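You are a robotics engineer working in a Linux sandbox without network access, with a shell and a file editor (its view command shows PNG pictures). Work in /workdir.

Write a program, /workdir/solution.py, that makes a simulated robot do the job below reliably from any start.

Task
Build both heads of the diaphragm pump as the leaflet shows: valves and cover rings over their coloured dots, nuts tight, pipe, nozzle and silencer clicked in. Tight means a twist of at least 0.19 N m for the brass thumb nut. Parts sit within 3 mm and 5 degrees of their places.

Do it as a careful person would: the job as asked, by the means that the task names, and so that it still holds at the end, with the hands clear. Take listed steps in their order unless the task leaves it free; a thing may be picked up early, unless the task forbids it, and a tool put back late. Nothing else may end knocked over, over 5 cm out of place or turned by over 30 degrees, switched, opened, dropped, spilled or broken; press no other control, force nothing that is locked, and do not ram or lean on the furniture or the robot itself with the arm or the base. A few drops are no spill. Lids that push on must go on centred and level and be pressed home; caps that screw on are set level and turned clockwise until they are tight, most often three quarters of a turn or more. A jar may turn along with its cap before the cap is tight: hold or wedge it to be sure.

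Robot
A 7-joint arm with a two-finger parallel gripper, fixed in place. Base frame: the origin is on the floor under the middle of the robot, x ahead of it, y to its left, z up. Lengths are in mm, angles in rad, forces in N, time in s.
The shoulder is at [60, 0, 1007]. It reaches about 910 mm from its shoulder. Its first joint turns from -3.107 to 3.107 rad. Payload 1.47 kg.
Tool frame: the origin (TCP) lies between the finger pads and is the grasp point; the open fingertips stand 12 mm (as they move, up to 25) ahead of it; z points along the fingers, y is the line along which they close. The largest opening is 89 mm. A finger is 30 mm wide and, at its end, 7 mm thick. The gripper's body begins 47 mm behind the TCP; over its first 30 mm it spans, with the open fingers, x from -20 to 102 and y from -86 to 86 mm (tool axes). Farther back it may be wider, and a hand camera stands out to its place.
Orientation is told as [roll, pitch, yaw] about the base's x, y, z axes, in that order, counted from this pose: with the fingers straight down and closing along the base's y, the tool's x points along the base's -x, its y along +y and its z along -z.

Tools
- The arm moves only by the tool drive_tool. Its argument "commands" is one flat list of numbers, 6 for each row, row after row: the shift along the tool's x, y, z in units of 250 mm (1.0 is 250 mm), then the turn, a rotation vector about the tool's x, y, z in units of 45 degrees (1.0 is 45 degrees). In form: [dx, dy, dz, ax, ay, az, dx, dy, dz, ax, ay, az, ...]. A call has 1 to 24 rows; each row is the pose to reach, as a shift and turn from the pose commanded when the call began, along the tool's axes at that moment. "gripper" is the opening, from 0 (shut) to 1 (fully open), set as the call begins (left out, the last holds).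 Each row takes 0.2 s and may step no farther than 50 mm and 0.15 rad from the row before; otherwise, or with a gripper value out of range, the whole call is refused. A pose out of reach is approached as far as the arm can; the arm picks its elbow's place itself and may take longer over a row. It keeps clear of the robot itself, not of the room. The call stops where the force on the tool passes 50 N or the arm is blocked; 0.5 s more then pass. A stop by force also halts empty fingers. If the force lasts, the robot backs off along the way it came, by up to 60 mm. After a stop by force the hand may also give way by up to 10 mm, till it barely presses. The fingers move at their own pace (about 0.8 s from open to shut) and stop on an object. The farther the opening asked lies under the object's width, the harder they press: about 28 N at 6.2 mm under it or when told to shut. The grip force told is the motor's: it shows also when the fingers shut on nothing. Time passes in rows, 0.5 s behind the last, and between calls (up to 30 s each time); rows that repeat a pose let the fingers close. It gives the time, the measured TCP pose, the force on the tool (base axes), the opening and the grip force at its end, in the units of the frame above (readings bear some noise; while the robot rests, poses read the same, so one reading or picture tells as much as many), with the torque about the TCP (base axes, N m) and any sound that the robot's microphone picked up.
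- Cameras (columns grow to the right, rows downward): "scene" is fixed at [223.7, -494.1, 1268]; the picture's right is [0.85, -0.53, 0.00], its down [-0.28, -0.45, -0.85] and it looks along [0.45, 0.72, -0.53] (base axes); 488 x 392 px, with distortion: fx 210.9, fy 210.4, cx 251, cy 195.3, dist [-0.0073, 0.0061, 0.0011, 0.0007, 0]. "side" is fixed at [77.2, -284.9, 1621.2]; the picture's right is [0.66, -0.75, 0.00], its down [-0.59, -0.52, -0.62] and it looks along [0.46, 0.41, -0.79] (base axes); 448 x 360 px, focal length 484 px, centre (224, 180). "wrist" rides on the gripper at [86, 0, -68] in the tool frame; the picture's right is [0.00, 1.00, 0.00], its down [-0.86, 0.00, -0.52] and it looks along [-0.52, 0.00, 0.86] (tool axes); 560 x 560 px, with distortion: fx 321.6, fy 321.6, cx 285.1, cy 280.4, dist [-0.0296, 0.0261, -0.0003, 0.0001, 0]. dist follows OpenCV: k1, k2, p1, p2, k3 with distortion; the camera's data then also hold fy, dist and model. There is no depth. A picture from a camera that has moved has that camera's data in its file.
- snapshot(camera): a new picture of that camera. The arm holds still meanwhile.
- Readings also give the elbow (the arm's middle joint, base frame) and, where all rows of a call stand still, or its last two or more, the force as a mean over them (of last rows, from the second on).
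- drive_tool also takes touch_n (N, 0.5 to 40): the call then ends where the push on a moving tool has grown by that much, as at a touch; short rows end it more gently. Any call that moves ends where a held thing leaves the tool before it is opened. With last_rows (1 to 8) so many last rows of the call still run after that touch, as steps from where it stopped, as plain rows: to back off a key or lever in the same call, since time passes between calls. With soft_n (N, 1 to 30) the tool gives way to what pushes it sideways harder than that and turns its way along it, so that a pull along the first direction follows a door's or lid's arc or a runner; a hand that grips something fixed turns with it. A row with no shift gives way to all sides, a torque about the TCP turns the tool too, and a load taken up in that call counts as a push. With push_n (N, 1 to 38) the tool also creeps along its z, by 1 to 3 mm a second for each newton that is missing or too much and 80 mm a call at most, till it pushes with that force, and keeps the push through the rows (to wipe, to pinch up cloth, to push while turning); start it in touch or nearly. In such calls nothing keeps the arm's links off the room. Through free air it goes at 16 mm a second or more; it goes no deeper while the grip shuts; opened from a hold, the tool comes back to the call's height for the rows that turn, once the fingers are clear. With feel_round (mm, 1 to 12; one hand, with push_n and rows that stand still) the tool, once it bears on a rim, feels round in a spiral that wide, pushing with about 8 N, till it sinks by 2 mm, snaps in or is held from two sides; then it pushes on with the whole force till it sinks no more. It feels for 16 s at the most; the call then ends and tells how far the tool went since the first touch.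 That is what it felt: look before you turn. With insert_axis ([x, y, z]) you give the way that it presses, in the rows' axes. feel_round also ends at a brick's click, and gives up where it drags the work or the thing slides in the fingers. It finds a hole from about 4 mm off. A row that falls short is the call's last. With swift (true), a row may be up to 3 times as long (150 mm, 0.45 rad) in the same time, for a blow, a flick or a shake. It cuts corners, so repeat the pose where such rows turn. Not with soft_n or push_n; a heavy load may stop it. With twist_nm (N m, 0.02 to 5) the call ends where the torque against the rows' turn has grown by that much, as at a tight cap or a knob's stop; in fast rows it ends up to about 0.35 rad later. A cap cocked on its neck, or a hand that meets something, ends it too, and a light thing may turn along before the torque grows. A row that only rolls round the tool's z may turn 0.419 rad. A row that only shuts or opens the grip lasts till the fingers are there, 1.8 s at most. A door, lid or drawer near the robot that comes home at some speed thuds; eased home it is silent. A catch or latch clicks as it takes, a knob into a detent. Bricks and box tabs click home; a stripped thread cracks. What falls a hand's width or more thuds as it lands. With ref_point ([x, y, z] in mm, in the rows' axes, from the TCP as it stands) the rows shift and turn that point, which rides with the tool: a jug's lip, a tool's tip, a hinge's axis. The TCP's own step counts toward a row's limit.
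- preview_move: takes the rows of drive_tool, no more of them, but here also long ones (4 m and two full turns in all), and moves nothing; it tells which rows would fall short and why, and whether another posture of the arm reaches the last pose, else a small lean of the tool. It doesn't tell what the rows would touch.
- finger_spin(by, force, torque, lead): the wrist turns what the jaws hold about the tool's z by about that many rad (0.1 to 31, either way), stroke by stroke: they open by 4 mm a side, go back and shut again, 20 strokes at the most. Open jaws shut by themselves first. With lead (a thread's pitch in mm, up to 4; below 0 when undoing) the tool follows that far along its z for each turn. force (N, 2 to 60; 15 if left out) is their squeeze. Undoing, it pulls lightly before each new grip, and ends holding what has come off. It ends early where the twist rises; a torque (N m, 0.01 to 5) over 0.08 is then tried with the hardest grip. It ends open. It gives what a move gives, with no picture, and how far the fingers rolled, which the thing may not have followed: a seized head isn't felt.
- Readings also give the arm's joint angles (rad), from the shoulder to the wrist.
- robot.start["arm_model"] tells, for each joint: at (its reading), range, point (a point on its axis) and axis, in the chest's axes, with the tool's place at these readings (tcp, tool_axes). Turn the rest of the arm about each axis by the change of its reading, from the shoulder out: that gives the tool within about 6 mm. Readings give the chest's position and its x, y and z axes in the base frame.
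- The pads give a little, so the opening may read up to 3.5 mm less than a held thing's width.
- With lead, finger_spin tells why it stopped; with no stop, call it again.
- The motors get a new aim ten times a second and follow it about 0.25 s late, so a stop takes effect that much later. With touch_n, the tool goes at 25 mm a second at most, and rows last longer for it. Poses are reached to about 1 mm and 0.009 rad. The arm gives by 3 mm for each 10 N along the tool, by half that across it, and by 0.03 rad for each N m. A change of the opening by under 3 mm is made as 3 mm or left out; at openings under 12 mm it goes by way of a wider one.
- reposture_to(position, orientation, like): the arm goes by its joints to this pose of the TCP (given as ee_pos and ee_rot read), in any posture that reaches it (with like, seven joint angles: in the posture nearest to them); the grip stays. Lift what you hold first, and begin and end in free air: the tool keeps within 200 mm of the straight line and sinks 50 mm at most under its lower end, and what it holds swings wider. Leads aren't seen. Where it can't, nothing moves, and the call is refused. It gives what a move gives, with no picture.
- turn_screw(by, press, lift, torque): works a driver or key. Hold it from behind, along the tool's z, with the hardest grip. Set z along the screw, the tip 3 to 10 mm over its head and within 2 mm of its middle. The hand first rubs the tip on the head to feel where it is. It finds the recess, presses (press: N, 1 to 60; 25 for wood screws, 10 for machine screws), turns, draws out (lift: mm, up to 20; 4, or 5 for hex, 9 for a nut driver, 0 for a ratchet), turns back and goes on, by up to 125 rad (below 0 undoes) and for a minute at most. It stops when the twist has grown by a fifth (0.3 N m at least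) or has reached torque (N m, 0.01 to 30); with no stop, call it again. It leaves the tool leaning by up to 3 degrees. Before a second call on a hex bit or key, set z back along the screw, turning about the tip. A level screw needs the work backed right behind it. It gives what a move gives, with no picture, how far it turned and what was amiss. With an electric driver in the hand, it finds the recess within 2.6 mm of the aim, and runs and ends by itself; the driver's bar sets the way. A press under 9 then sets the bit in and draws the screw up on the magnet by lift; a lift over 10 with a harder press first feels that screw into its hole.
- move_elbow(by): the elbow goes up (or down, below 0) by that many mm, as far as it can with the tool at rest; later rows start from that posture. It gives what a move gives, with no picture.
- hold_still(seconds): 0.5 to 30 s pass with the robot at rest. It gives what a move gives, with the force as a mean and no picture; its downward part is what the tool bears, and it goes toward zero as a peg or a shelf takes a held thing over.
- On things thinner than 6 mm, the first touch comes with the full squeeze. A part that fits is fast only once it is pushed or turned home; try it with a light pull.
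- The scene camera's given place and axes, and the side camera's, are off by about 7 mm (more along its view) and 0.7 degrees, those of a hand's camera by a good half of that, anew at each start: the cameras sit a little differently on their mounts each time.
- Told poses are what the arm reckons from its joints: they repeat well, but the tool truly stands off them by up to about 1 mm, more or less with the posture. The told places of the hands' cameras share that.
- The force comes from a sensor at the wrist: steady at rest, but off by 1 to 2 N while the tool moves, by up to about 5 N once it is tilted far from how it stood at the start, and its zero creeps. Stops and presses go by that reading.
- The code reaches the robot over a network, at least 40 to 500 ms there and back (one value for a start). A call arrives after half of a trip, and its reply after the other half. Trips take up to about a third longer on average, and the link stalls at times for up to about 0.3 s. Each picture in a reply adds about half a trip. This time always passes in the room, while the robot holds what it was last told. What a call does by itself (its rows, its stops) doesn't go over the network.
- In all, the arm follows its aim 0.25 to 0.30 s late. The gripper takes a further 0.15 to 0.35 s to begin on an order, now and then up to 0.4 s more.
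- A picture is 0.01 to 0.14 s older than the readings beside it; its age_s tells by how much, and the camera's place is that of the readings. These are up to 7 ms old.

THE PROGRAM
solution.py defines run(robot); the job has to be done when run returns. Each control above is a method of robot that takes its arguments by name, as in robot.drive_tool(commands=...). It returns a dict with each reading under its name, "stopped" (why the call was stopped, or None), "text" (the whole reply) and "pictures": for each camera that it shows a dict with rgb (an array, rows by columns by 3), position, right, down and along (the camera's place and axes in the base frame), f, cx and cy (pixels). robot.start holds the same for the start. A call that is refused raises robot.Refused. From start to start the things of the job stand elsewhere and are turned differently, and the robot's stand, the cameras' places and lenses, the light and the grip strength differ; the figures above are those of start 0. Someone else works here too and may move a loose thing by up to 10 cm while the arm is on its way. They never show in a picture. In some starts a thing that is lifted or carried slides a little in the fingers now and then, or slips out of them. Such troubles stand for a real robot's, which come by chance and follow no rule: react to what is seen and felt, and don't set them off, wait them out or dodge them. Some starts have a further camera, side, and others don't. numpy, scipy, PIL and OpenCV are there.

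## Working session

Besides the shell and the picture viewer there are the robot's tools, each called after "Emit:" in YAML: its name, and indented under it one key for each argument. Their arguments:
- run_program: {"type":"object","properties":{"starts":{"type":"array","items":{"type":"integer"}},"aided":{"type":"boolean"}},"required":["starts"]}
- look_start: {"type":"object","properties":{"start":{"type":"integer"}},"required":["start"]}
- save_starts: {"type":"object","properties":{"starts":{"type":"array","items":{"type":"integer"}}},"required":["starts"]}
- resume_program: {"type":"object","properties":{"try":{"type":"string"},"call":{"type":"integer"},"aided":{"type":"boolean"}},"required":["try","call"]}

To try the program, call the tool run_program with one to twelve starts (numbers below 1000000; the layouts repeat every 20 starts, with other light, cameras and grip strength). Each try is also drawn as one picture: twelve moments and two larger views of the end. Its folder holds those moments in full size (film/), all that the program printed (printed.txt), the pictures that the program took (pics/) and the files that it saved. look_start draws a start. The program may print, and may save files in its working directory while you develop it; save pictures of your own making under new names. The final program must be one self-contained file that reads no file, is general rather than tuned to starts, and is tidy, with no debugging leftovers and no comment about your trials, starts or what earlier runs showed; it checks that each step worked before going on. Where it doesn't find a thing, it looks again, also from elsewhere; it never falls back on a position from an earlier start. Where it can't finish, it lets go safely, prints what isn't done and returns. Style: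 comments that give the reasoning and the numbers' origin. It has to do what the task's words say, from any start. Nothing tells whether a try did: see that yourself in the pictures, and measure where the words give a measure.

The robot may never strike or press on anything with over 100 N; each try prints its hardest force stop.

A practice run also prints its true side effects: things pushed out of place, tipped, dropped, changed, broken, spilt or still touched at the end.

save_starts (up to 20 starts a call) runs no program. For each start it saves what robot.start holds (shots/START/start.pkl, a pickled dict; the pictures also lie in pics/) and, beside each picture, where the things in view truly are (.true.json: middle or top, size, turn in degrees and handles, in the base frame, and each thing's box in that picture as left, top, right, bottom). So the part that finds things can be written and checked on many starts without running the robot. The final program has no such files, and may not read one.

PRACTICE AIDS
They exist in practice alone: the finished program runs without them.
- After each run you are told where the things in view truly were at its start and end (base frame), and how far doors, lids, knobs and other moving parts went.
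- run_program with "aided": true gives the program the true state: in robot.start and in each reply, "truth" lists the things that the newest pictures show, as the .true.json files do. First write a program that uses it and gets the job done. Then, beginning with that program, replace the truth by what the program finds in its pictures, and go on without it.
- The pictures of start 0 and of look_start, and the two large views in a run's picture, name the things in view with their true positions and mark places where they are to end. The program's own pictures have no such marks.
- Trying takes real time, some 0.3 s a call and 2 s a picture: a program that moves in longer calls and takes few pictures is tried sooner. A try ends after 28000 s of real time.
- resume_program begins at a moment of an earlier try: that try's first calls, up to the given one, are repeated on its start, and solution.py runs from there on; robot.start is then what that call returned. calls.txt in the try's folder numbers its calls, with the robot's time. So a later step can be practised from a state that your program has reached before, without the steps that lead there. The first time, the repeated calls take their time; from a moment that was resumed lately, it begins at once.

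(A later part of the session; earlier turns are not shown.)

Emit:
run_program:
  starts: [218,232,238,220,221,222,223,224,225,226,227,228]

```text
start 218: the program ran to its end; ended at 2181 s after 983 calls; force stops 0; side effects: none; picture: runs/034_start218/film.png
truly, at the start (base frame, mm): pump crankcase middle [671.0, 311.0, 784.0], turned -46.0 degrees; black diaphragm middle [474.0, 555.0, 736.0], turned -45.0 degrees; cream valve block middle [664.0, 83.0, 732.0], turned -23.0 degrees; green check valve middle [277.0, 439.0, 730.0], turned 127.0 degrees; red check valve middle [577.0, 379.0, 730.0], turned 68.0 degrees; blue head cover middle [794.0, 38.0, 734.0], turned -45.0 degrees; black diaphragm middle [520.0, 510.0, 736.0], turned -45.0 degrees; cream valve block middle [504.0, 222.0, 732.0], turned 61.0 degrees; green check valve middle [431.0, 286.0, 730.0], turned -118.0 degrees; red check valve middle [243.0, 412.0, 730.0], turned -53.0 degrees; silver head cover middle [816.0, 255.0, 734.0], turned -32.0 degrees; brass thumb nut middle [408.0, 346.0, 727.0], turned -57.0 degrees; brass thumb nut middle [292.0, 485.0, 727.0], turned -41.0 degrees; brass thumb nut middle [644.0, 484.0, 727.0], turned -81.0 degrees; brass thumb nut middle [384.0, 567.0, 727.0], turned -122.0 degrees; copper bridge pipe middle [494.0, 457.0, 751.0], turned -45.0 degrees
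truly, at the end (base frame, mm): pump crankcase middle [671.0, 311.0, 784.0], turned -46.0 degrees; black diaphragm middle [673.0, 236.0, 785.0], turned -62.0 degrees; cream valve block middle [674.0, 236.0, 798.0], turned -46.0 degrees; green check valve middle [588.0, 326.0, 811.0], turned 27.0 degrees; blue head cover middle [598.0, 316.0, 824.0], turned -46.0 degrees; black diaphragm middle [597.0, 316.0, 785.0], turned -54.0 degrees; cream valve block middle [597.0, 316.0, 798.0], turned 135.0 degrees; green check valve middle [664.0, 247.0, 811.0], turned -98.0 degrees; red check valve middle [683.0, 226.0, 811.0], turned -166.0 degrees; silver head cover middle [673.0, 237.0, 824.0], turned -46.0 degrees; brass thumb nut middle [699.0, 261.0, 845.0], turned -94.0 degrees; brass thumb nut middle [623.0, 340.0, 845.0], turned -89.0 degrees; brass thumb nut middle [571.0, 291.0, 845.0], turned -88.0 degrees; brass thumb nut middle [648.0, 212.0, 845.0], turned 144.0 degrees; copper bridge pipe middle [636.0, 276.0, 852.0], turned 134.0 degrees; green inlet nozzle middle [588.0, 326.0, 848.0], turned -136.0 degrees
Trouble: the part slipped out of the fingers. Looking again.

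start 232: the program ran to its end; ended at 2104 s after 1037 calls; force stops 0; side effects: none; picture: runs/034_start232/film.png
truly, at the start (base frame, mm): pump crankcase middle [580.0, 37.0, 784.0], turned 78.0 degrees; black diaphragm middle [661.0, 318.0, 736.0], turned -108.0 degrees; cream valve block middle [401.0, -135.0, 732.0], turned 129.0 degrees; green check valve middle [540.0, 430.0, 730.0], turned 128.0 degrees; red check valve middle [497.0, 231.0, 730.0], turned -128.0 degrees; blue head cover middle [623.0, -213.0, 734.0], turned -102.0 degrees; black diaphragm middle [641.0, 257.0, 736.0], turned -108.0 degrees; cream valve block middle [446.0, -241.0, 732.0], turned -69.0 degrees; green check valve middle [704.0, 411.0, 730.0], turned -156.0 degrees; red check valve middle [414.0, 256.0, 730.0], turned -170.0 degrees; silver head cover middle [545.0, -129.0, 734.0], turned -90.0 degrees; brass thumb nut middle [802.0, 308.0, 727.0], turned -3.0 degrees; brass thumb nut middle [496.0, 429.0, 727.0], turned 86.0 degrees; brass thumb nut middle [450.0, 214.0, 727.0], turned 109.0 degrees; brass thumb nut middle [398.0, 306.0, 727.0], turned -163.0 degrees; copper bridge pipe middle [583.0, 255.0, 751.0], turned -108.0 degrees
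truly, at the end (base frame, mm): pump crankcase middle [580.0, 37.0, 784.0], turned 78.0 degrees; black diaphragm middle [640.0, 81.0, 785.0], turned -124.0 degrees; cream valve block middle [617.0, -27.0, 798.0], turned 77.0 degrees; green check valve middle [614.0, -40.0, 811.0], turned -163.0 degrees; red check valve middle [620.0, -13.0, 811.0], turned -169.0 degrees; blue head cover middle [617.0, -27.0, 824.0], turned 78.0 degrees; black diaphragm middle [617.0, -27.0, 785.0], turned -94.0 degrees; cream valve block middle [640.0, 81.0, 798.0], turned -102.0 degrees; green check valve middle [637.0, 67.0, 811.0], turned -151.0 degrees; red check valve middle [643.0, 95.0, 811.0], turned 95.0 degrees; silver head cover middle [640.0, 81.0, 824.0], turned 78.0 degrees; brass thumb nut middle [582.0, -20.0, 845.0], turned 28.0 degrees; brass thumb nut middle [675.0, 73.0, 845.0], turned 36.0 degrees; brass thumb nut middle [652.0, -34.0, 845.0], turned 66.0 degrees; brass thumb nut middle [605.0, 88.0, 845.0], turned 155.0 degrees; copper bridge pipe middle [629.0, 27.0, 852.0], turned -102.0 degrees
Trouble: the blue cover is no longer where it was seen. Looking again.

start 238: the program ran to its end; ended at 3027 s after 1285 calls; force stops 1, the hardest at 50 N; side effects: none; picture: runs/034_start238/film.png
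truly, at the start (base frame, mm): pump crankcase middle [671.0, 311.0, 784.0], turned -46.0 degrees; black diaphragm middle [474.0, 555.0, 736.0], turned -45.0 degrees; cream valve block middle [664.0, 83.0, 732.0], turned -23.0 degrees; green check valve middle [277.0, 439.0, 730.0], turned 127.0 degrees; red check valve middle [577.0, 379.0, 730.0], turned 68.0 degrees; blue head cover middle [794.0, 38.0, 734.0], turned -45.0 degrees; black diaphragm middle [520.0, 510.0, 736.0], turned -45.0 degrees; cream valve block middle [504.0, 222.0, 732.0], turned 61.0 degrees; green check valve middle [431.0, 286.0, 730.0], turned -118.0 degrees; red check valve middle [243.0, 412.0, 730.0], turned -53.0 degrees; silver head cover middle [816.0, 255.0, 734.0], turned -32.0 degrees; brass thumb nut middle [408.0, 346.0, 727.0], turned -57.0 degrees; brass thumb nut middle [292.0, 485.0, 727.0], turned -41.0 degrees; brass thumb nut middle [644.0, 484.0, 727.0], turned -81.0 degrees; brass thumb nut middle [384.0, 567.0, 727.0], turned -122.0 degrees; copper bridge pipe middle [494.0, 457.0, 751.0], turned -45.0 degrees
truly, at the end (base frame, mm): pump crankcase middle [671.0, 311.0, 784.0], turned -46.0 degrees; black diaphragm middle [673.0, 236.0, 785.0], turned -62.0 degrees; cream valve block middle [673.0, 237.0, 798.0], turned -47.0 degrees; green check valve middle [588.0, 326.0, 811.0], turned 78.0 degrees; red check valve middle [607.0, 306.0, 811.0], turned -23.0 degrees; blue head cover middle [598.0, 316.0, 824.0], turned -46.0 degrees; black diaphragm middle [598.0, 316.0, 785.0], turned -54.0 degrees; cream valve block middle [597.0, 316.0, 798.0], turned 135.0 degrees; green check valve middle [664.0, 247.0, 811.0], turned -111.0 degrees; red check valve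 middle [683.0, 226.0, 811.0], turned -167.0 degrees; silver head cover middle [674.0, 236.0, 824.0], turned -47.0 degrees; brass thumb nut middle [699.0, 261.0, 845.0], turned -94.0 degrees; brass thumb nut middle [623.0, 340.0, 845.0], turned -90.0 degrees; brass thumb nut middle [572.0, 291.0, 845.0], turned -102.0 degrees; brass thumb nut middle [648.0, 212.0, 845.0], turned -67.0 degrees; copper bridge pipe middle [636.0, 276.0, 852.0], turned 134.0 degrees
Trouble: the part slipped out of the fingers. Looking again.
Trouble: the part slipped out of the fingers. Looking again.

start 220: the program ran to its end; ended at 1984 s after 923 calls; force stops 0; side effects: none; picture: runs/034_start220/film.png
truly, at the start (base frame, mm): pump crankcase middle [574.0, 88.0, 784.0], turned -117.0 degrees; black diaphragm middle [592.0, 447.0, 736.0], turned -79.0 degrees; cream valve block middle [450.0, -75.0, 732.0], turned -90.0 degrees; green check valve middle [694.0, 314.0, 730.0], turned -173.0 degrees; red check valve middle [681.0, 260.0, 730.0], turned 150.0 degrees; blue head cover middle [630.0, -175.0, 734.0], turned -85.0 degrees; black diaphragm middle [603.0, 384.0, 736.0], turned -79.0 degrees; cream valve block middle [491.0, -172.0, 732.0], turned -17.0 degrees; green check valve middle [386.0, 187.0, 730.0], turned 161.0 degrees; red check valve middle [470.0, 352.0, 730.0], turned 2.0 degrees; silver head cover middle [580.0, -75.0, 734.0], turned -90.0 degrees; brass thumb nut middle [379.0, 10.0, 727.0], turned -87.0 degrees; brass thumb nut middle [495.0, 534.0, 727.0], turned 54.0 degrees; brass thumb nut middle [468.0, 289.0, 727.0], turned 30.0 degrees; brass thumb nut middle [745.0, 449.0, 727.0], turned 21.0 degrees; copper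 bridge pipe middle [553.0, 355.0, 751.0], turned -79.0 degrees
truly, at the end (base frame, mm): pump crankcase middle [574.0, 88.0, 784.0], turned -117.0 degrees; black diaphragm middle [554.0, 160.0, 785.0], turned -139.0 degrees; cream valve block middle [504.0, 61.0, 798.0], turned -118.0 degrees; green check valve middle [511.0, 74.0, 811.0], turned -156.0 degrees; red check valve middle [498.0, 49.0, 811.0], turned 96.0 degrees; blue head cover middle [554.0, 159.0, 824.0], turned -117.0 degrees; black diaphragm middle [504.0, 61.0, 785.0], turned -109.0 degrees; cream valve block middle [554.0, 159.0, 798.0], turned 64.0 degrees; green check valve middle [561.0, 172.0, 811.0], turned 104.0 degrees; red check valve middle [548.0, 147.0, 811.0], turned 21.0 degrees; silver head cover middle [505.0, 61.0, 824.0], turned -117.0 degrees; brass thumb nut middle [472.0, 77.0, 845.0], turned -78.0 degrees; brass thumb nut middle [585.0, 143.0, 845.0], turned 11.0 degrees; brass thumb nut middle [536.0, 45.0, 845.0], turned -15.0 degrees; brass thumb nut middle [522.0, 175.0, 845.0], turned 29.0 degrees; copper bridge pipe middle [530.0, 110.0, 852.0], turned -117.0 degrees
Trouble: the red valve is no longer where it was seen. Looking again.

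start 221: the program ran to its end; ended at 1932 s after 919 calls; force stops 0; side effects: none; picture: runs/034_start221/film.png
truly, at the start (base frame, mm): pump crankcase middle [461.0, -58.0, 784.0], turned 10.0 degrees; black diaphragm middle [528.0, 257.0, 736.0], turned -90.0 degrees; cream valve block middle [323.0, -260.0, 732.0], turned 5.0 degrees; green check valve middle [405.0, 187.0, 730.0], turned -120.0 degrees; red check valve middle [351.0, 87.0, 730.0], turned -10.0 degrees; blue head cover middle [491.0, -326.0, 734.0], turned -111.0 degrees; black diaphragm middle [528.0, 193.0, 736.0], turned -90.0 degrees; cream valve block middle [304.0, -88.0, 732.0], turned 178.0 degrees; green check valve middle [337.0, 188.0, 730.0], turned 90.0 degrees; red check valve middle [287.0, -8.0, 730.0], turned -11.0 degrees; silver head cover middle [477.0, -224.0, 734.0], turned -97.0 degrees; brass thumb nut middle [654.0, 243.0, 727.0], turned 161.0 degrees; brass thumb nut middle [608.0, 150.0, 727.0], turned -106.0 degrees; brass thumb nut middle [401.0, 251.0, 727.0], turned -159.0 degrees; brass thumb nut middle [297.0, 168.0, 727.0], turned -117.0 degrees; copper bridge pipe middle [473.0, 174.0, 751.0], turned -90.0 degrees
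truly, at the end (base frame, mm): pump crankcase middle [461.0, -58.0, 784.0], turned 10.0 degrees; black diaphragm middle [524.0, -98.0, 785.0], turned 167.0 degrees; cream valve block middle [524.0, -98.0, 798.0], turned 9.0 degrees; green check valve middle [510.0, -101.0, 811.0], turned -134.0 degrees; red check valve middle [429.0, -114.0, 811.0], turned -106.0 degrees; blue head cover middle [416.0, -116.0, 824.0], turned 10.0 degrees; black diaphragm middle [416.0, -117.0, 785.0], turned -163.0 degrees; cream valve block middle [416.0, -117.0, 798.0], turned -170.0 degrees; green check valve middle [402.0, -119.0, 811.0], turned 62.0 degrees; red check valve middle [538.0, -96.0, 811.0], turned -121.0 degrees; silver head cover middle [524.0, -98.0, 824.0], turned 9.0 degrees; brass thumb nut middle [530.0, -133.0, 845.0], turned 113.0 degrees; brass thumb nut middle [410.0, -82.0, 845.0], turned 147.0 degrees; brass thumb nut middle [518.0, -63.0, 845.0], turned 161.0 degrees; brass thumb nut middle [421.0, -152.0, 845.0], turned 169.0 degrees; copper bridge pipe middle [470.0, -107.0, 852.0], turned -171.0 degrees
Trouble: the valve block is no longer where it was seen. Looking again.

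start 222: the program ran to its end; ended at 2070 s after 928 calls; force stops 0; side effects: none; picture: runs/034_start222/film.png
truly, at the start (base frame, mm): pump crankcase middle [539.0, -12.0, 784.0], turned -91.0 degrees; black diaphragm middle [585.0, 286.0, 736.0], turned -89.0 degrees; cream valve block middle [379.0, -194.0, 732.0], turned -83.0 degrees; green check valve middle [333.0, 65.0, 730.0], turned 31.0 degrees; red check valve middle [372.0, 219.0, 730.0], turned -4.0 degrees; blue head cover middle [584.0, -328.0, 734.0], turned -119.0 degrees; black diaphragm middle [586.0, 222.0, 736.0], turned -89.0 degrees; cream valve block middle [406.0, -287.0, 732.0], turned 78.0 degrees; green check valve middle [314.0, -22.0, 730.0], turned 5.0 degrees; red check valve middle [388.0, 71.0, 730.0], turned -48.0 degrees; silver head cover middle [524.0, -218.0, 734.0], turned -75.0 degrees; brass thumb nut middle [358.0, 137.0, 727.0], turned 26.0 degrees; brass thumb nut middle [373.0, 262.0, 727.0], turned -121.0 degrees; brass thumb nut middle [368.0, -47.0, 727.0], turned 170.0 degrees; brass thumb nut middle [411.0, -111.0, 727.0], turned -18.0 degrees; copper bridge pipe middle [532.0, 202.0, 751.0], turned -89.0 degrees
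truly, at the end (base frame, mm): pump crankcase middle [539.0, -12.0, 784.0], turned -91.0 degrees; black diaphragm middle [489.0, 43.0, 785.0], turned -113.0 degrees; cream valve block middle [489.0, 43.0, 798.0], turned -90.0 degrees; green check valve middle [488.0, -53.0, 811.0], turned 10.0 degrees; red check valve middle [487.0, -81.0, 811.0], turned -169.0 degrees; blue head cover middle [490.0, 43.0, 824.0], turned -91.0 degrees; black diaphragm middle [488.0, -67.0, 785.0], turned -98.0 degrees; cream valve block middle [488.0, -67.0, 798.0], turned 89.0 degrees; green check valve middle [490.0, 57.0, 811.0], turned 79.0 degrees; red check valve middle [490.0, 29.0, 811.0], turned -57.0 degrees; silver head cover middle [488.0, -67.0, 824.0], turned -90.0 degrees; brass thumb nut middle [452.0, -66.0, 845.0], turned -15.0 degrees; brass thumb nut middle [525.0, 43.0, 845.0], turned -168.0 degrees; brass thumb nut middle [454.0, 44.0, 845.0], turned -23.0 degrees; brass thumb nut middle [523.0, -67.0, 845.0], turned -78.0 degrees; copper bridge pipe middle [489.0, -12.0, 852.0], turned 88.0 degrees
Trouble: the green valve is no longer where it was seen. Looking again.

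start 223: the program ran to its end; ended at 2679 s after 1202 calls; force stops 0; side effects: none; picture: runs/034_start223/film.png
truly, at the start (base frame, mm): pump crankcase middle [560.0, 13.0, 784.0], turned -90.0 degrees; black diaphragm middle [561.0, 365.0, 736.0], turned -90.0 degrees; cream valve block middle [394.0, 68.0, 732.0], turned 152.0 degrees; green check valve middle [391.0, 228.0, 730.0], turned -106.0 degrees; red check valve middle [433.0, 249.0, 730.0], turned -25.0 degrees; blue head cover middle [470.0, -244.0, 734.0], turned -95.0 degrees; black diaphragm middle [560.0, 301.0, 736.0], turned -90.0 degrees; cream valve block middle [418.0, -133.0, 732.0], turned -72.0 degrees; green check valve middle [640.0, 206.0, 730.0], turned -163.0 degrees; red check valve middle [745.0, 346.0, 730.0], turned 86.0 degrees; silver head cover middle [549.0, -149.0, 734.0], turned -78.0 degrees; brass thumb nut middle [453.0, 158.0, 727.0], turned -122.0 degrees; brass thumb nut middle [541.0, 442.0, 727.0], turned 24.0 degrees; brass thumb nut middle [339.0, 388.0, 727.0], turned -139.0 degrees; brass thumb nut middle [541.0, 166.0, 727.0], turned -80.0 degrees; copper bridge pipe middle [505.0, 282.0, 751.0], turned -90.0 degrees
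truly, at the end (base frame, mm): pump crankcase middle [560.0, 13.0, 784.0], turned -90.0 degrees; black diaphragm middle [509.0, -42.0, 785.0], turned -128.0 degrees; cream valve block middle [509.0, -42.0, 798.0], turned 89.0 degrees; green check valve middle [510.0, 82.0, 811.0], turned 103.0 degrees; red check valve middle [510.0, 54.0, 811.0], turned 33.0 degrees; blue head cover middle [510.0, 68.0, 824.0], turned -91.0 degrees; black diaphragm middle [510.0, 68.0, 785.0], turned -83.0 degrees; cream valve block middle [510.0, 68.0, 798.0], turned -90.0 degrees; green check valve middle [509.0, -28.0, 811.0], turned 171.0 degrees; red check valve middle [509.0, -56.0, 811.0], turned -35.0 degrees; silver head cover middle [509.0, -42.0, 824.0], turned -91.0 degrees; brass thumb nut middle [546.0, 68.0, 845.0], turned 128.0 degrees; brass thumb nut middle [545.0, -42.0, 845.0], turned -40.0 degrees; brass thumb nut middle [475.0, 68.0, 845.0], turned 164.0 degrees; brass thumb nut middle [474.0, -42.0, 845.0], turned 172.0 degrees; copper bridge pipe middle [510.0, 13.0, 852.0], turned -91.0 degrees
Trouble: the part slipped out of the fingers. Looking again.
Trouble: the part slipped out of the fingers. Looking again.
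Trouble: the part slipped out of the fingers. Looking again.

start 224: the program ran to its end; ended at 2079 s after 905 calls; force stops 0; side effects: none; picture: runs/034_start224/film.png
truly, at the start (base frame, mm): pump crankcase middle [500.0, 50.0, 784.0], turned -90.0 degrees; black diaphragm middle [492.0, 369.0, 736.0], turned -83.0 degrees; cream valve block middle [328.0, -32.0, 732.0], turned -117.0 degrees; green check valve middle [289.0, 355.0, 730.0], turned -134.0 degrees; red check valve middle [293.0, 235.0, 730.0], turned -2.0 degrees; blue head cover middle [508.0, -207.0, 734.0], turned -97.0 degrees; black diaphragm middle [499.0, 305.0, 736.0], turned -83.0 degrees; cream valve block middle [358.0, -210.0, 732.0], turned 112.0 degrees; green check valve middle [299.0, 191.0, 730.0], turned 104.0 degrees; red check valve middle [654.0, 417.0, 730.0], turned 38.0 degrees; silver head cover middle [475.0, -107.0, 734.0], turned -103.0 degrees; brass thumb nut middle [281.0, 85.0, 727.0], turned 88.0 degrees; brass thumb nut middle [420.0, 171.0, 727.0], turned -144.0 degrees; brass thumb nut middle [467.0, 473.0, 727.0], turned -56.0 degrees; brass thumb nut middle [366.0, 261.0, 727.0], turned -28.0 degrees; copper bridge pipe middle [447.0, 280.0, 751.0], turned -83.0 degrees
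truly, at the end (base frame, mm): pump crankcase middle [500.0, 50.0, 784.0], turned -90.0 degrees; black diaphragm middle [450.0, 105.0, 785.0], turned -113.0 degrees; cream valve block middle [450.0, -5.0, 798.0], turned -91.0 degrees; green check valve middle [450.0, 119.0, 811.0], turned -103.0 degrees; red check valve middle [450.0, 91.0, 811.0], turned -47.0 degrees; blue head cover middle [450.0, 105.0, 824.0], turned -90.0 degrees; black diaphragm middle [450.0, -5.0, 785.0], turned -97.0 degrees; cream valve block middle [450.0, 105.0, 798.0], turned 91.0 degrees; green check valve middle [450.0, 9.0, 811.0], turned 35.0 degrees; red check valve middle [450.0, -19.0, 811.0], turned -90.0 degrees; silver head cover middle [451.0, -5.0, 824.0], turned -90.0 degrees; brass thumb nut middle [415.0, 105.0, 845.0], turned 50.0 degrees; brass thumb nut middle [485.0, -5.0, 845.0], turned 86.0 degrees; brass thumb nut middle [485.0, 105.0, 845.0], turned -102.0 degrees; brass thumb nut middle [414.0, -5.0, 845.0], turned -79.0 degrees; copper bridge pipe middle [450.0, 50.0, 852.0], turned -90.0 degrees

start 225: the program ran to its end; ended at 2158 s after 950 calls; force stops 0; side effects: none; picture: runs/034_start225/film.png
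truly, at the start (base frame, mm): pump crankcase middle [600.0, 65.0, 784.0], turned -90.0 degrees; black diaphragm middle [651.0, 381.0, 736.0], turned -92.0 degrees; cream valve block middle [424.0, -47.0, 732.0], turned 142.0 degrees; green check valve middle [502.0, 244.0, 730.0], turned -130.0 degrees; red check valve middle [460.0, 51.0, 730.0], turned -105.0 degrees; blue head cover middle [601.0, -221.0, 734.0], turned -115.0 degrees; black diaphragm middle [649.0, 317.0, 736.0], turned -92.0 degrees; cream valve block middle [450.0, -169.0, 732.0], turned -61.0 degrees; green check valve middle [451.0, 337.0, 730.0], turned 27.0 degrees; red check valve middle [432.0, 104.0, 730.0], turned 113.0 degrees; silver head cover middle [608.0, -114.0, 734.0], turned -107.0 degrees; brass thumb nut middle [525.0, 193.0, 727.0], turned 147.0 degrees; brass thumb nut middle [486.0, 432.0, 727.0], turned 151.0 degrees; brass thumb nut middle [632.0, 464.0, 727.0], turned 151.0 degrees; brass thumb nut middle [404.0, 331.0, 727.0], turned 127.0 degrees; copper bridge pipe middle [594.0, 300.0, 751.0], turned -92.0 degrees
truly, at the end (base frame, mm): pump crankcase middle [600.0, 65.0, 784.0], turned -90.0 degrees; black diaphragm middle [550.0, 10.0, 785.0], turned -112.0 degrees; cream valve block middle [550.0, 10.0, 798.0], turned 89.0 degrees; green check valve middle [550.0, 134.0, 811.0], turned -73.0 degrees; red check valve middle [550.0, -4.0, 811.0], turned -98.0 degrees; blue head cover middle [550.0, 120.0, 824.0], turned -90.0 degrees; black diaphragm middle [550.0, 120.0, 785.0], turned -82.0 degrees; cream valve block middle [550.0, 120.0, 798.0], turned -89.0 degrees; green check valve middle [551.0, 24.0, 811.0], turned 86.0 degrees; red check valve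 middle [550.0, 106.0, 811.0], turned 60.0 degrees; silver head cover middle [551.0, 10.0, 824.0], turned -90.0 degrees; brass thumb nut middle [586.0, 10.0, 845.0], turned 39.0 degrees; brass thumb nut middle [515.0, 10.0, 845.0], turned 94.0 degrees; brass thumb nut middle [585.0, 120.0, 845.0], turned 128.0 degrees; brass thumb nut middle [514.0, 120.0, 845.0], turned 83.0 degrees; copper bridge pipe middle [550.0, 65.0, 852.0], turned -90.0 degrees
Trouble: the valve block is no longer where it was seen. Looking again.

start 226: the program ran to its end; ended at 2318 s after 956 calls; force stops 0; side effects: none; picture: runs/034_start226/film.png
truly, at the start (base frame, mm): pump crankcase middle [602.0, -78.0, 784.0], turned -1.0 degrees; black diaphragm middle [640.0, 266.0, 736.0], turned -96.0 degrees; cream valve block middle [449.0, -204.0, 732.0], turned -82.0 degrees; green check valve middle [482.0, 88.0, 730.0], turned -125.0 degrees; red check valve middle [552.0, 333.0, 730.0], turned -22.0 degrees; blue head cover middle [621.0, -314.0, 734.0], turned -98.0 degrees; black diaphragm middle [633.0, 202.0, 736.0], turned -96.0 degrees; cream valve block middle [444.0, -331.0, 732.0], turned 147.0 degrees; green check valve middle [408.0, -41.0, 730.0], turned 148.0 degrees; red check valve middle [479.0, -61.0, 730.0], turned -149.0 degrees; silver head cover middle [620.0, -233.0, 734.0], turned -85.0 degrees; brass thumb nut middle [473.0, 35.0, 727.0], turned 125.0 degrees; brass thumb nut middle [538.0, -239.0, 727.0], turned -81.0 degrees; brass thumb nut middle [435.0, -106.0, 727.0], turned -175.0 degrees; brass thumb nut middle [408.0, 102.0, 727.0], turned -119.0 degrees; copper bridge pipe middle [576.0, 189.0, 751.0], turned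 -96.0 degrees
truly, at the end (base frame, mm): pump crankcase middle [602.0, -78.0, 784.0], turned -1.0 degrees; black diaphragm middle [656.0, -128.0, 785.0], turned 157.0 degrees; cream valve block middle [547.0, -127.0, 798.0], turned -1.0 degrees; green check valve middle [642.0, -128.0, 811.0], turned 100.0 degrees; blue head cover middle [547.0, -127.0, 824.0], turned -1.0 degrees; black diaphragm middle [546.0, -127.0, 785.0], turned -173.0 degrees; cream valve block middle [657.0, -129.0, 798.0], turned 179.0 degrees; green check valve middle [532.0, -127.0, 811.0], turned 153.0 degrees; red check valve middle [560.0, -128.0, 811.0], turned 172.0 degrees; silver head cover middle [656.0, -128.0, 824.0], turned -1.0 degrees; brass thumb nut middle [546.0, -92.0, 845.0], turned 97.0 degrees; brass thumb nut middle [656.0, -164.0, 845.0], turned -18.0 degrees; brass thumb nut middle [656.0, -93.0, 845.0], turned 135.0 degrees; brass thumb nut middle [546.0, -163.0, 845.0], turned -160.0 degrees; copper bridge pipe middle [602.0, -128.0, 852.0], turned 180.0 degrees; green inlet nozzle middle [533.0, -127.0, 848.0], turned -113.0 degrees
Trouble: the blue cover is no longer where it was seen. Looking again.

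start 227: the program ran to its end; ended at 2133 s after 963 calls; force stops 0; side effects: none; picture: runs/034_start227/film.png
truly, at the start (base frame, mm): pump crankcase middle [595.0, 77.0, 784.0], turned -101.0 degrees; black diaphragm middle [631.0, 441.0, 736.0], turned -94.0 degrees; cream valve block middle [443.0, -77.0, 732.0], turned -91.0 degrees; green check valve middle [511.0, 430.0, 730.0], turned 93.0 degrees; red check valve middle [620.0, 519.0, 730.0], turned 35.0 degrees; blue head cover middle [551.0, -152.0, 734.0], turned -82.0 degrees; black diaphragm middle [626.0, 377.0, 736.0], turned -94.0 degrees; cream valve block middle [435.0, -176.0, 732.0], turned 60.0 degrees; green check valve middle [376.0, 97.0, 730.0], turned -81.0 degrees; red check valve middle [431.0, 35.0, 730.0], turned -106.0 degrees; silver head cover middle [580.0, -75.0, 734.0], turned -90.0 degrees; brass thumb nut middle [469.0, 331.0, 727.0], turned 127.0 degrees; brass thumb nut middle [428.0, 123.0, 727.0], turned 58.0 degrees; brass thumb nut middle [579.0, 224.0, 727.0], turned 143.0 degrees; brass thumb nut middle [425.0, -9.0, 727.0], turned 40.0 degrees; copper bridge pipe middle [570.0, 361.0, 751.0], turned -94.0 degrees
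truly, at the end (base frame, mm): pump crankcase middle [595.0, 77.0, 784.0], turned -101.0 degrees; black diaphragm middle [556.0, 141.0, 785.0], turned -122.0 degrees; cream valve block middle [535.0, 33.0, 798.0], turned -102.0 degrees; green check valve middle [538.0, 47.0, 811.0], turned 164.0 degrees; blue head cover middle [556.0, 141.0, 824.0], turned -101.0 degrees; black diaphragm middle [536.0, 33.0, 785.0], turned -93.0 degrees; cream valve block middle [555.0, 141.0, 798.0], turned 81.0 degrees; green check valve middle [558.0, 155.0, 811.0], turned -111.0 degrees; red check valve middle [533.0, 19.0, 811.0], turned -90.0 degrees; silver head cover middle [536.0, 33.0, 824.0], turned -101.0 degrees; brass thumb nut middle [591.0, 134.0, 845.0], turned 91.0 degrees; brass thumb nut middle [570.0, 26.0, 845.0], turned -113.0 degrees; brass thumb nut middle [521.0, 147.0, 845.0], turned 67.0 degrees; brass thumb nut middle [501.0, 39.0, 845.0], turned 46.0 degrees; copper bridge pipe middle [546.0, 87.0, 852.0], turned -101.0 degrees; green inlet nozzle middle [559.0, 155.0, 848.0], turned -41.0 degrees
Trouble: the part slipped out of the fingers. Looking again.

start 228: the program ran to its end; ended at 2271 s after 902 calls; force stops 0; side effects: none; picture: runs/034_start228/film.png
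truly, at the start (base frame, mm): pump crankcase middle [436.0, 60.0, 784.0], turned -4.0 degrees; black diaphragm middle [501.0, 396.0, 736.0], turned -87.0 degrees; cream valve block middle [355.0, -92.0, 732.0], turned 89.0 degrees; green check valve middle [334.0, 195.0, 730.0], turned -33.0 degrees; red check valve middle [379.0, 276.0, 730.0], turned 180.0 degrees; blue head cover middle [638.0, -221.0, 734.0], turned -80.0 degrees; black diaphragm middle [505.0, 333.0, 736.0], turned -87.0 degrees; cream valve block middle [400.0, -221.0, 732.0], turned -5.0 degrees; green check valve middle [596.0, 209.0, 730.0], turned -122.0 degrees; red check valve middle [629.0, 109.0, 730.0], turned -170.0 degrees; silver head cover middle [493.0, -105.0, 734.0], turned -117.0 degrees; brass thumb nut middle [350.0, 237.0, 727.0], turned 118.0 degrees; brass thumb nut middle [514.0, 200.0, 727.0], turned -58.0 degrees; brass thumb nut middle [378.0, 333.0, 727.0], turned 61.0 degrees; brass thumb nut middle [366.0, 393.0, 727.0], turned -28.0 degrees; copper bridge pipe middle [451.0, 310.0, 751.0], turned -87.0 degrees
truly, at the end (base frame, mm): pump crankcase middle [436.0, 60.0, 784.0], turned -4.0 degrees; black diaphragm middle [488.0, 6.0, 785.0], turned -43.0 degrees; cream valve block middle [378.0, 14.0, 798.0], turned 176.0 degrees; green check valve middle [364.0, 15.0, 811.0], turned -8.0 degrees; red check valve middle [392.0, 13.0, 811.0], turned 131.0 degrees; blue head cover middle [378.0, 14.0, 824.0], turned -4.0 degrees; black diaphragm middle [378.0, 14.0, 785.0], turned -11.0 degrees; cream valve block middle [487.0, 6.0, 798.0], turned 176.0 degrees; green check valve middle [474.0, 7.0, 811.0], turned -167.0 degrees; red check valve middle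 [502.0, 5.0, 811.0], turned -45.0 degrees; silver head cover middle [488.0, 6.0, 824.0], turned -4.0 degrees; brass thumb nut middle [375.0, -21.0, 845.0], turned 59.0 degrees; brass thumb nut middle [485.0, -29.0, 845.0], turned -140.0 degrees; brass thumb nut middle [490.0, 42.0, 845.0], turned 37.0 degrees; brass thumb nut middle [380.0, 49.0, 845.0], turned -74.0 degrees; copper bridge pipe middle [433.0, 10.0, 852.0], turned 176.0 degrees
```

```bash
cd /workdir && cat dev/stat.py | head -40; python3 dev/stat.py '034_*' 2>&1 | cut -c1-260 | head -60; for d in runs/034_*; do echo $d $(grep -c SEATED $d/log.txt) "snaps" $(grep -c "snap" $d/log.txt) "torque" $(grep "spin" $d/log.txt | grep -c "torque"); done
```

```text
import re,glob,sys,collections,numpy as np
H=collections.defaultdict(list); S=collections.defaultdict(list)
for d in sorted(sum((glob.glob('/workdir/runs/'+a) for a in sys.argv[1:]),[])):
    last=None; s=d.split('start')[1]
    for l in list(open(d+'/log.txt'))+['[0] PART end']:
        m=re.match(r'\[(\d+)\]\s+(.*)',l.rstrip())
        if not m: continue
        t=m[2]; v=[float(x) for x in re.findall(r'-?\d+\.?\d*(?:e-?\d+)?',t)]
        if t.startswith('SEATED'): k=t[7:t.index('[')].split()[-1]; last=(k,v[2]); S['seated '+k].append((v[3],s))
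        elif t.startswith(('PART','ASIDE')) and last: H[last[0]].append((last[1],s)); last=None
        elif t.startswith('seen'): S['seen '+t[5:t.index('[')].split()[-1]].append((v[6],s))
        elif t.startswith('pump'): S['pump'].append((v[6],s))
        elif t.startswith('in hand'): S['in hand'].append((v[6],s))
f=lambda a:' '.join(f'{x:.2f}({s})' for x,s in a)
for k,a in H.items(): a.sort(); print('height',k,len(a),f(a[:3]),'..',f(a[-3:]))
for k,a in sorted(S.items()): a.sort(); print('share',k,len(a),f(a[:5]))
height diaphragm 24 -0.33(218) -0.29(238) -0.08(222) .. 0.63(220) 0.64(238) 0.97(227)
height block 24 -0.85(227) -0.83(226) -0.71(238) .. 0.43(228) 0.45(221) 0.52(227)
height valve 48 -0.34(232) -0.33(227) -0.33(220) .. 1.15(225) 1.21(228) 1.55(227)
height cover 24 -1.79(227) -1.36(220) -1.23(225) .. 0.34(221) 0.37(227) 0.41(228)
height nut 48 -0.82(223) -0.60(228) -0.51(227) .. 0.79(238) 0.81(220) 1.00(227)
height pipe 12 0.25(228) 1.09(232) 1.29(221) .. 2.03(224) 2.49(220) 2.87(222)
height nozzle 12 -0.53(228) -0.35(224) -0.20(232) .. 0.54(222) 0.58(225) 1.45(238)
height silencer 12 -1.40(227) -1.30(220) -1.09(228) .. -0.31(224) -0.04(232) 0.01(238)
share in hand 231 0.37(228) 0.52(222) 0.52(227) 0.52(232) 0.54(227)
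share pump 477 0.52(227) 0.53(225) 0.55(226) 0.56(232) 0.57(226)
share seated block 24 0.78(225) 0.81(232) 0.81(227) 0.82(222) 0.83(220)
share seated cover 24 0.73(227) 0.76(227) 0.76(224) 0.81(220) 0.85(225)
share seated diaphragm 24 0.74(227) 0.84(220) 0.84(225) 0.86(224) 0.86(222)
share seated nozzle 12 0.60(238) 0.74(227) 0.83(225) 0.83(222) 0.83(223)
share seated nut 96 0.68(227) 0.75(224) 0.75(232) 0.77(218) 0.78(225)
share seated pipe 24 0.63(224) 0.64(227) 0.65(227) 0.66(220) 0.68(224)
share seated silencer 21 0.67(220) 0.71(220) 0.72(227) 0.74(224) 0.78(232)
share seated valve 48 0.54(227) 0.59(224) 0.62(227) 0.63(223) 0.68(225)
share seen block 28 0.02(221) 0.06(225) 0.72(227) 0.78(227) 0.80(223)
share seen cover 37 0.02(226) 0.03(232) 0.68(227) 0.70(224) 0.72(227)
share seen diaphragm 24 0.83(227) 0.86(227) 0.89(225) 0.90(224) 0.90(220)
share seen nozzle 12 0.78(227) 0.83(232) 0.86(224) 0.90(218) 0.90(222)
share seen nut 63 0.63(223) 0.63(227) 0.64(227) 0.64(224) 0.66(224)
share seen pipe 12 0.58(227) 0.64(224) 0.66(223) 0.66(232) 0.67(220)
share seen silencer 12 0.80(223) 0.81(227) 0.81(224) 0.81(225) 0.84(220)
share seen valve 56 0.00(220) 0.12(222) 0.66(223) 0.67(227) 0.69(224)
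runs/034_start218 22 snaps 3 torque 4
runs/034_start220 23 snaps 3 torque 4
runs/034_start221 22 snaps 3 torque 4
runs/034_start222 23 snaps 3 torque 4
runs/034_start223 23 snaps 3 torque 4
runs/034_start224 23 snaps 3 torque 4
runs/034_start225 23 snaps 3 torque 4
runs/034_start226 23 snaps 3 torque 4
runs/034_start227 22 snaps 3 torque 4
runs/034_start228 23 snaps 3 torque 4
runs/034_start232 23 snaps 3 torque 4
runs/034_start238 23 snaps 3 torque 4
```

```bash
cd /workdir && grep -n "stopped" runs/034_start238/log.txt | grep -v "TOUCH\|spin" | cut -c1-330; grep "PART\|TROUBLE\|EXAMINED\|ASIDE\|DRAG\|RETRY\|RIGHT" runs/034_start238/log.txt | cut -c1-170; ls runs/034_start238/film | head -30
```

```text
413:[344]    drive 3 {'push_n': 8, 'feel_round': 3, 'insert_axis': [-0.0025283680379680077, -0.0004133510708596916, 0.9999967182425936]} [587.13 326.56 839.92] [-1.  -0.8 -6.8] [ 0.  -0.2  0.6] 14.1 [-0.01  1.53  1.36] the tool went since the first touch: [-1.1, -0.8, -7.2] | stopped in row 3: it sank and bears again, or is held
1118:[990]    drive 3 {'push_n': 8, 'feel_round': 3, 'insert_axis': [0.0021664658286395756, 0.0021544164847529658, 0.9999953324468188]} [648.17 212.37 875.95] [-0.6  0.2 -3. ] [-0.9 -0.4 -0.7] 23.9 [-0.02  1.5  -0.03] the tool went since the first touch: [-0.5, -0.1, -0.3] | stopped in row 3: it sank and bears again, or is held 
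1332:[1168]    drive 3 {'push_n': 8, 'feel_round': 3, 'insert_axis': [-0.0007498436300363407, 0.0015267910812742595, 0.9999985533207161]} [587.18 325.37 882.85] [-1.5 -1.3 -0.2] [-0.6 -0.3  2.7] 12.2 [-0.03  1.53  1.34] the tool went since the first touch: [-1.4, -1.2, 0.1] | stopped in row 3: it sank and bears again, or is held
1356:[1191]    drive 2 {} [586.68 325.17 872.95] [ 5.59  3.55 20.  ] [0.8 0.8 0.5] 12.2 [-0.03  1.58  1.34] heard: snap | stopped in row 2: the force on the tool passed its limit at 50 N (the readings are from after the stop)
[52] ASIDE silver cover [817.49 254.6 ] [360. 420.] [0. 0.]
[89] PART diaphragm [-55.    0.   66.2] 2.424 192.1
[126] PART diaphragm [55.   0.  66.2] 2.191 261.1
[168] PART valve block [-55.    0.   66.2] 1.589 335.4
[202] PART valve block [55.   0.  66.2] 0.993 398.4
[239] PART red valve [-41.    0.   80.7] 4.784 463.8
[272] PART green valve [41.   0.  80.7] 1.281 521.8
[307] PART green valve [-69.    0.   80.7] 3.593 585.0
[348] PART red valve [69.   0.  80.7] 2.946 657.9
[388] PART blue cover [-55.    0.   90.2] 2.68 730.2
[404] TROUBLE the part slipped out of the fingers
[476] EXAMINED blue cover [802.92  44.57 719.99] [803.13  45.91 733.99] 0.0 0.925 1998 5 True
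[476] ASIDE blue cover [803.13  45.91] [680. 100.] [0. 0.]
[504] PART blue cover [-55.    0.   90.2] 1.461 976.3
[541] PART silver cover [55.   0.  90.2] 1.531 1041.5
[579] ASIDE thumb nut [645.1  483.84] [680. 100.] [0. 0.]
[618] PART thumb nut [-55.  -35.5 118.2] 1.064 1189.6
[662] PART thumb nut [ 55.   35.5 118.2] 1.064 1423.9
[704] PART thumb nut [ 55.  -35.5 118.2] 1.071 1655.7
[722] TROUBLE the part slipped out of the fingers
[795] EXAMINED thumb nut [422.88 578.23 719.99] [422.71 579.62 727.44] 179.999 0.709 780 5 True
[795] ASIDE thumb nut [422.71 579.62] [425.16 334.84] [180.   101.46]
[870] EXAMINED thumb nut [420.47 339.96 719.99] [425.01 338.78 732.05] 89.996 0.725 758 5 True
[870] ASIDE thumb nut [430.15 333.38] [418.95 341.05] [90.   11.46]
[955] EXAMINED thumb nut [420.22 339.98 719.99] [419.66 338.98 727.44] 0.0 0.839 653 5 True
[955] PART thumb nut [ 55.  -35.5 118.2] 1.064 2158.1
[1002] PART thumb nut [-55.   35.5 118.2] 1.064 2406.2
[1051] PART pipe [  0.    0.  118.2] 0.154 2644.1
[1135] PART nozzle [-69.    0.  118.2] 7.078 2777.8
[1195] PART silencer [ 69.    0.  118.2] 1.571 2881.7
00_0s.png
01_56s.png
02_145s.png
03_236s.png
04_367s.png
05_569s.png
06_891s.png
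07_1104s.png
08_1419s.png
09_1832s.png
10_2426s.png
11_3027s.png
```

View /workdir/runs/034_start238/film.png

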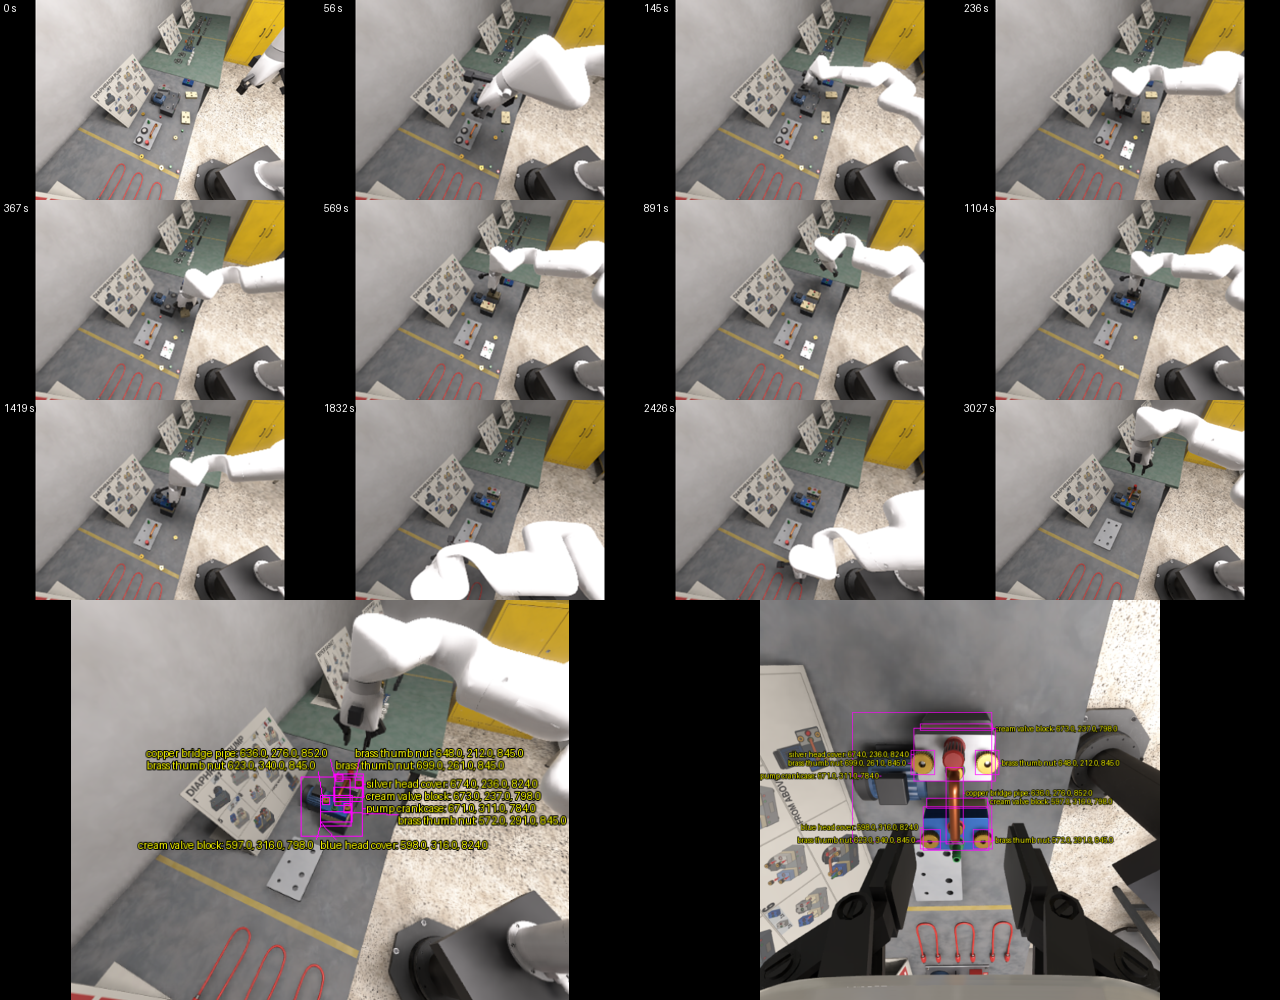

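```bash
cd /workdir && sed -n 1322,1364p runs/034_start238/log.txt | grep -v offset | cut -c1-200; ls runs/034_start238/pics | tail -4; ls runs/034_start238/pics | wc -l; python3 -c "
import cv2;print(cv2.imread('runs/034_start238/film.png').shape, cv2.imread('runs/034_start238/film/11_3027s.png').shape)"; ls runs/034_start238/film; tail -5 runs/034_start238/calls.txt | cut -c1-250
```

```text
[1164]   tipped? [ 0.   -0.02 -0.41  0.01  0.29  0.  ] 0.8 0.721
[1164] in hand [-0.   -0.03 -0.56] [ 0.02 -0.01  0.  ] 0.721 69
[1164] pump [-0.07  0.47  0.51 -0.   -0.    0.23] 0.668 880
[1164] guide [ 0.05  0.05 -0.   -0.   -0.   -0.  ] 0.946 119
[1165]    drive 6 {'touch_n': 4.5} [588.48 326.47 889.55] [-0.28  0.24 -0.01] [-0.9 -0.4 -0.1] 12.2 [-0.03  1.47  1.35] 
[1166]    drive 11 {'touch_n': 4.5} [588.68 326.67 883.55] [-0.08  0.44  0.99] [-1.  -0.6  1.8] 12.2 [-0.03  1.48  1.35] 
[1166] entered [-0.08  0.44  9.59] [-0.1 -0.2  1.9]
[1167]    drive 7 {'touch_n': 6} [588.68 326.67 883.05] [-0.08  0.44  6.09] [-0.9 -0.6  1.8] 12.2 [-0.03  1.48  1.35] stopped in row 7: TOUCH
[1167] lowered [-0.08  0.44  9.09] [ 0.  -0.2  1.9]
[1168]    drive 3 {'push_n': 8, 'feel_round': 3, 'insert_axis': [-0.0007498436300363407, 0.0015267910812742595, 0.9999985533207161]} [587.18 325.37 882.85] [-1.5 -1.3 -0.2] [-0.6 -0.3  2.7] 12.2 [-0.0
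[1168] felt [-1.58 -0.86  8.89] [0.3 0.1 2.8]
[1169]    drive 2 {} [587.18 325.47 882.85] [-0.04  0.09  1.3 ] [-1.  -0.3  3.8] 12.2 [-0.03  1.53  1.34] 
[1170]    drive 2 {} [587.28 325.47 882.75] [0.07 0.07 2.5 ] [-1.3 -1.   5.3] 12.2 [-0.03  1.53  1.34] 
[1171]    drive 2 {} [587.28 325.57 882.45] [0.13 0.26 3.5 ] [-2.1 -1.4  6.7] 12.2 [-0.03  1.53  1.34] 
[1172]    drive 2 {} [587.48 325.37 882.45] [0.51 0.21 4.8 ] [-1.7 -0.2  7.2] 12.2 [-0.03  1.54  1.34] 
[1173]    drive 2 {} [587.48 325.37 881.95] [0.63 0.18 5.6 ] [-2.7 -0.7  9.6] 12.2 [-0.03  1.54  1.34] 
[1174]    drive 2 {} [587.38 325.47 881.95] [0.8  0.33 6.9 ] [-1.8 -0.8  9.6] 12.2 [-0.03  1.54  1.34] 
[1175]    drive 2 {} [587.38 325.57 881.45] [0.93 0.49 7.7 ] [-2.6 -1.4 12.2] 12.2 [-0.03  1.54  1.34] 
[1176]    drive 2 {} [587.28 325.47 878.15] [1.09 0.54 5.7 ] [-1.9 -1.3  9.7] 12.2 [-0.03  1.54  1.34] 
[1177]    drive 2 {} [587.28 325.47 878.05] [1.24 0.67 6.9 ] [-3.  -1.9 11.7] 12.2 [-0.03  1.54  1.34] 
[1178]    drive 2 {} [587.28 325.47 878.05] [1.55 0.9  8.2 ] [-3.6 -2.3 13.1] 12.2 [-0.03  1.54  1.34] 
[1179]    drive 2 {} [587.18 325.37 878.05] [1.86 1.08 9.5 ] [-3.  -1.5 13.7] 12.2 [-0.03  1.55  1.34] 
[1180]    drive 2 {} [587.08 325.37 878.05] [ 2.07  1.25 10.8 ] [-1.5 -1.2 14.5] 12.2 [-0.03  1.55  1.34] 
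[1181]    drive 2 {} [586.98 325.37 878.05] [ 2.06  1.37 12.1 ] [-3.  -2.1 17.3] 12.2 [-0.03  1.55  1.34] 
[1182]    drive 2 {} [587.08 325.37 877.95] [ 2.48  1.62 13.3 ] [-3.4 -2.3 18.6] 12.2 [-0.03  1.55  1.34] 
[1183]    drive 2 {} [586.98 325.27 877.75] [ 2.75  1.81 14.4 ] [-2.9 -0.9 19.5] 12.2 [-0.03  1.56  1.34] 
[1184]    drive 2 {} [586.98 325.27 877.65] [ 3.05  1.88 15.6 ] [-3.4 -1.7 20.8] 12.2 [-0.03  1.56  1.34] 
[1185]    drive 2 {} [586.78 325.17 877.35] [ 3.23  1.98 16.6 ] [-3.3 -2.6 23. ] 12.2 [-0.03  1.57  1.34] 
[1186]    drive 2 {} [586.68 325.07 877.25] [ 3.49  2.21 17.8 ] [-3.6 -2.1 24. ] 12.2 [-0.03  1.57  1.34] 
[1187]    drive 2 {} [586.68 325.07 877.15] [ 3.89  2.46 19.  ] [-3.9 -1.9 25.4] 12.2 [-0.03  1.57  1.34] 
[1188]    drive 2 {} [586.68 325.07 876.95] [ 4.35  2.69 20.1 ] [-4.7 -2.7 26.5] 12.2 [-0.03  1.57  1.34] 
[1189]    drive 2 {} [586.48 324.97 876.85] [ 4.72  2.93 21.3 ] [-2.8 -1.6 27.2] 12.2 [-0.03  1.58  1.34] 
[1190]    drive 2 {} [586.48 325.27 876.65] [ 5.    3.41 22.4 ] [-3.5 -2.  28.7] 12.2 [-0.03  1.58  1.34] 
[1191]    drive 2 {} [586.68 325.17 872.95] [ 5.59  3.55 20.  ] [0.8 0.8 0.5] 12.2 [-0.03  1.58  1.34] heard: snap | stopped in row 2: the force on the tool passed its limit at 50 N (the readings are 
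[1191] pressed True -9.9 [1.7 1.2 0.6]
[1192]    drive 1 {'gripper': 0.20224719101123595} [586.68 325.17 872.85] [ 0.   0.  -0.1] [-0.3 -0.2  0.6] 17.9 [-0.03  1.58  1.34] 
[1193]    drive 7 {} [586.68 325.27 928.25] [0.   0.1  0.05] [-0.3 -0.4 -0.2] 17.9 [-0.03  1.5   1.34] 
[1195] pump [ 0.25 -0.08  0.33 -0.   -0.   -0.03] 0.689 891
[1195] guide [ 0.05  0.07 -0.   -0.   -0.    0.04] 0.954 108
[1195] SEATED nozzle [ 0.26 -0.8 ] 1.452 0.601 115
[1195] PART silencer [ 69.    0.  118.2] 1.571 2881.7
989_wrist.json
989_wrist.png
996_wrist.json
996_wrist.png
342
(1000, 1280, 3) (400, 640, 3)
00_0s.png
01_56s.png
02_145s.png
03_236s.png
04_367s.png
05_569s.png
06_891s.png
07_1104s.png
08_1419s.png
09_1832s.png
10_2426s.png
11_3027s.png
1281 3020.7 s drive_tool
1282 3022.2 s drive_tool
1283 3023.6 s hold_still
1284 3024.1 s snapshot
1285 3026.8 s drive_tool
```

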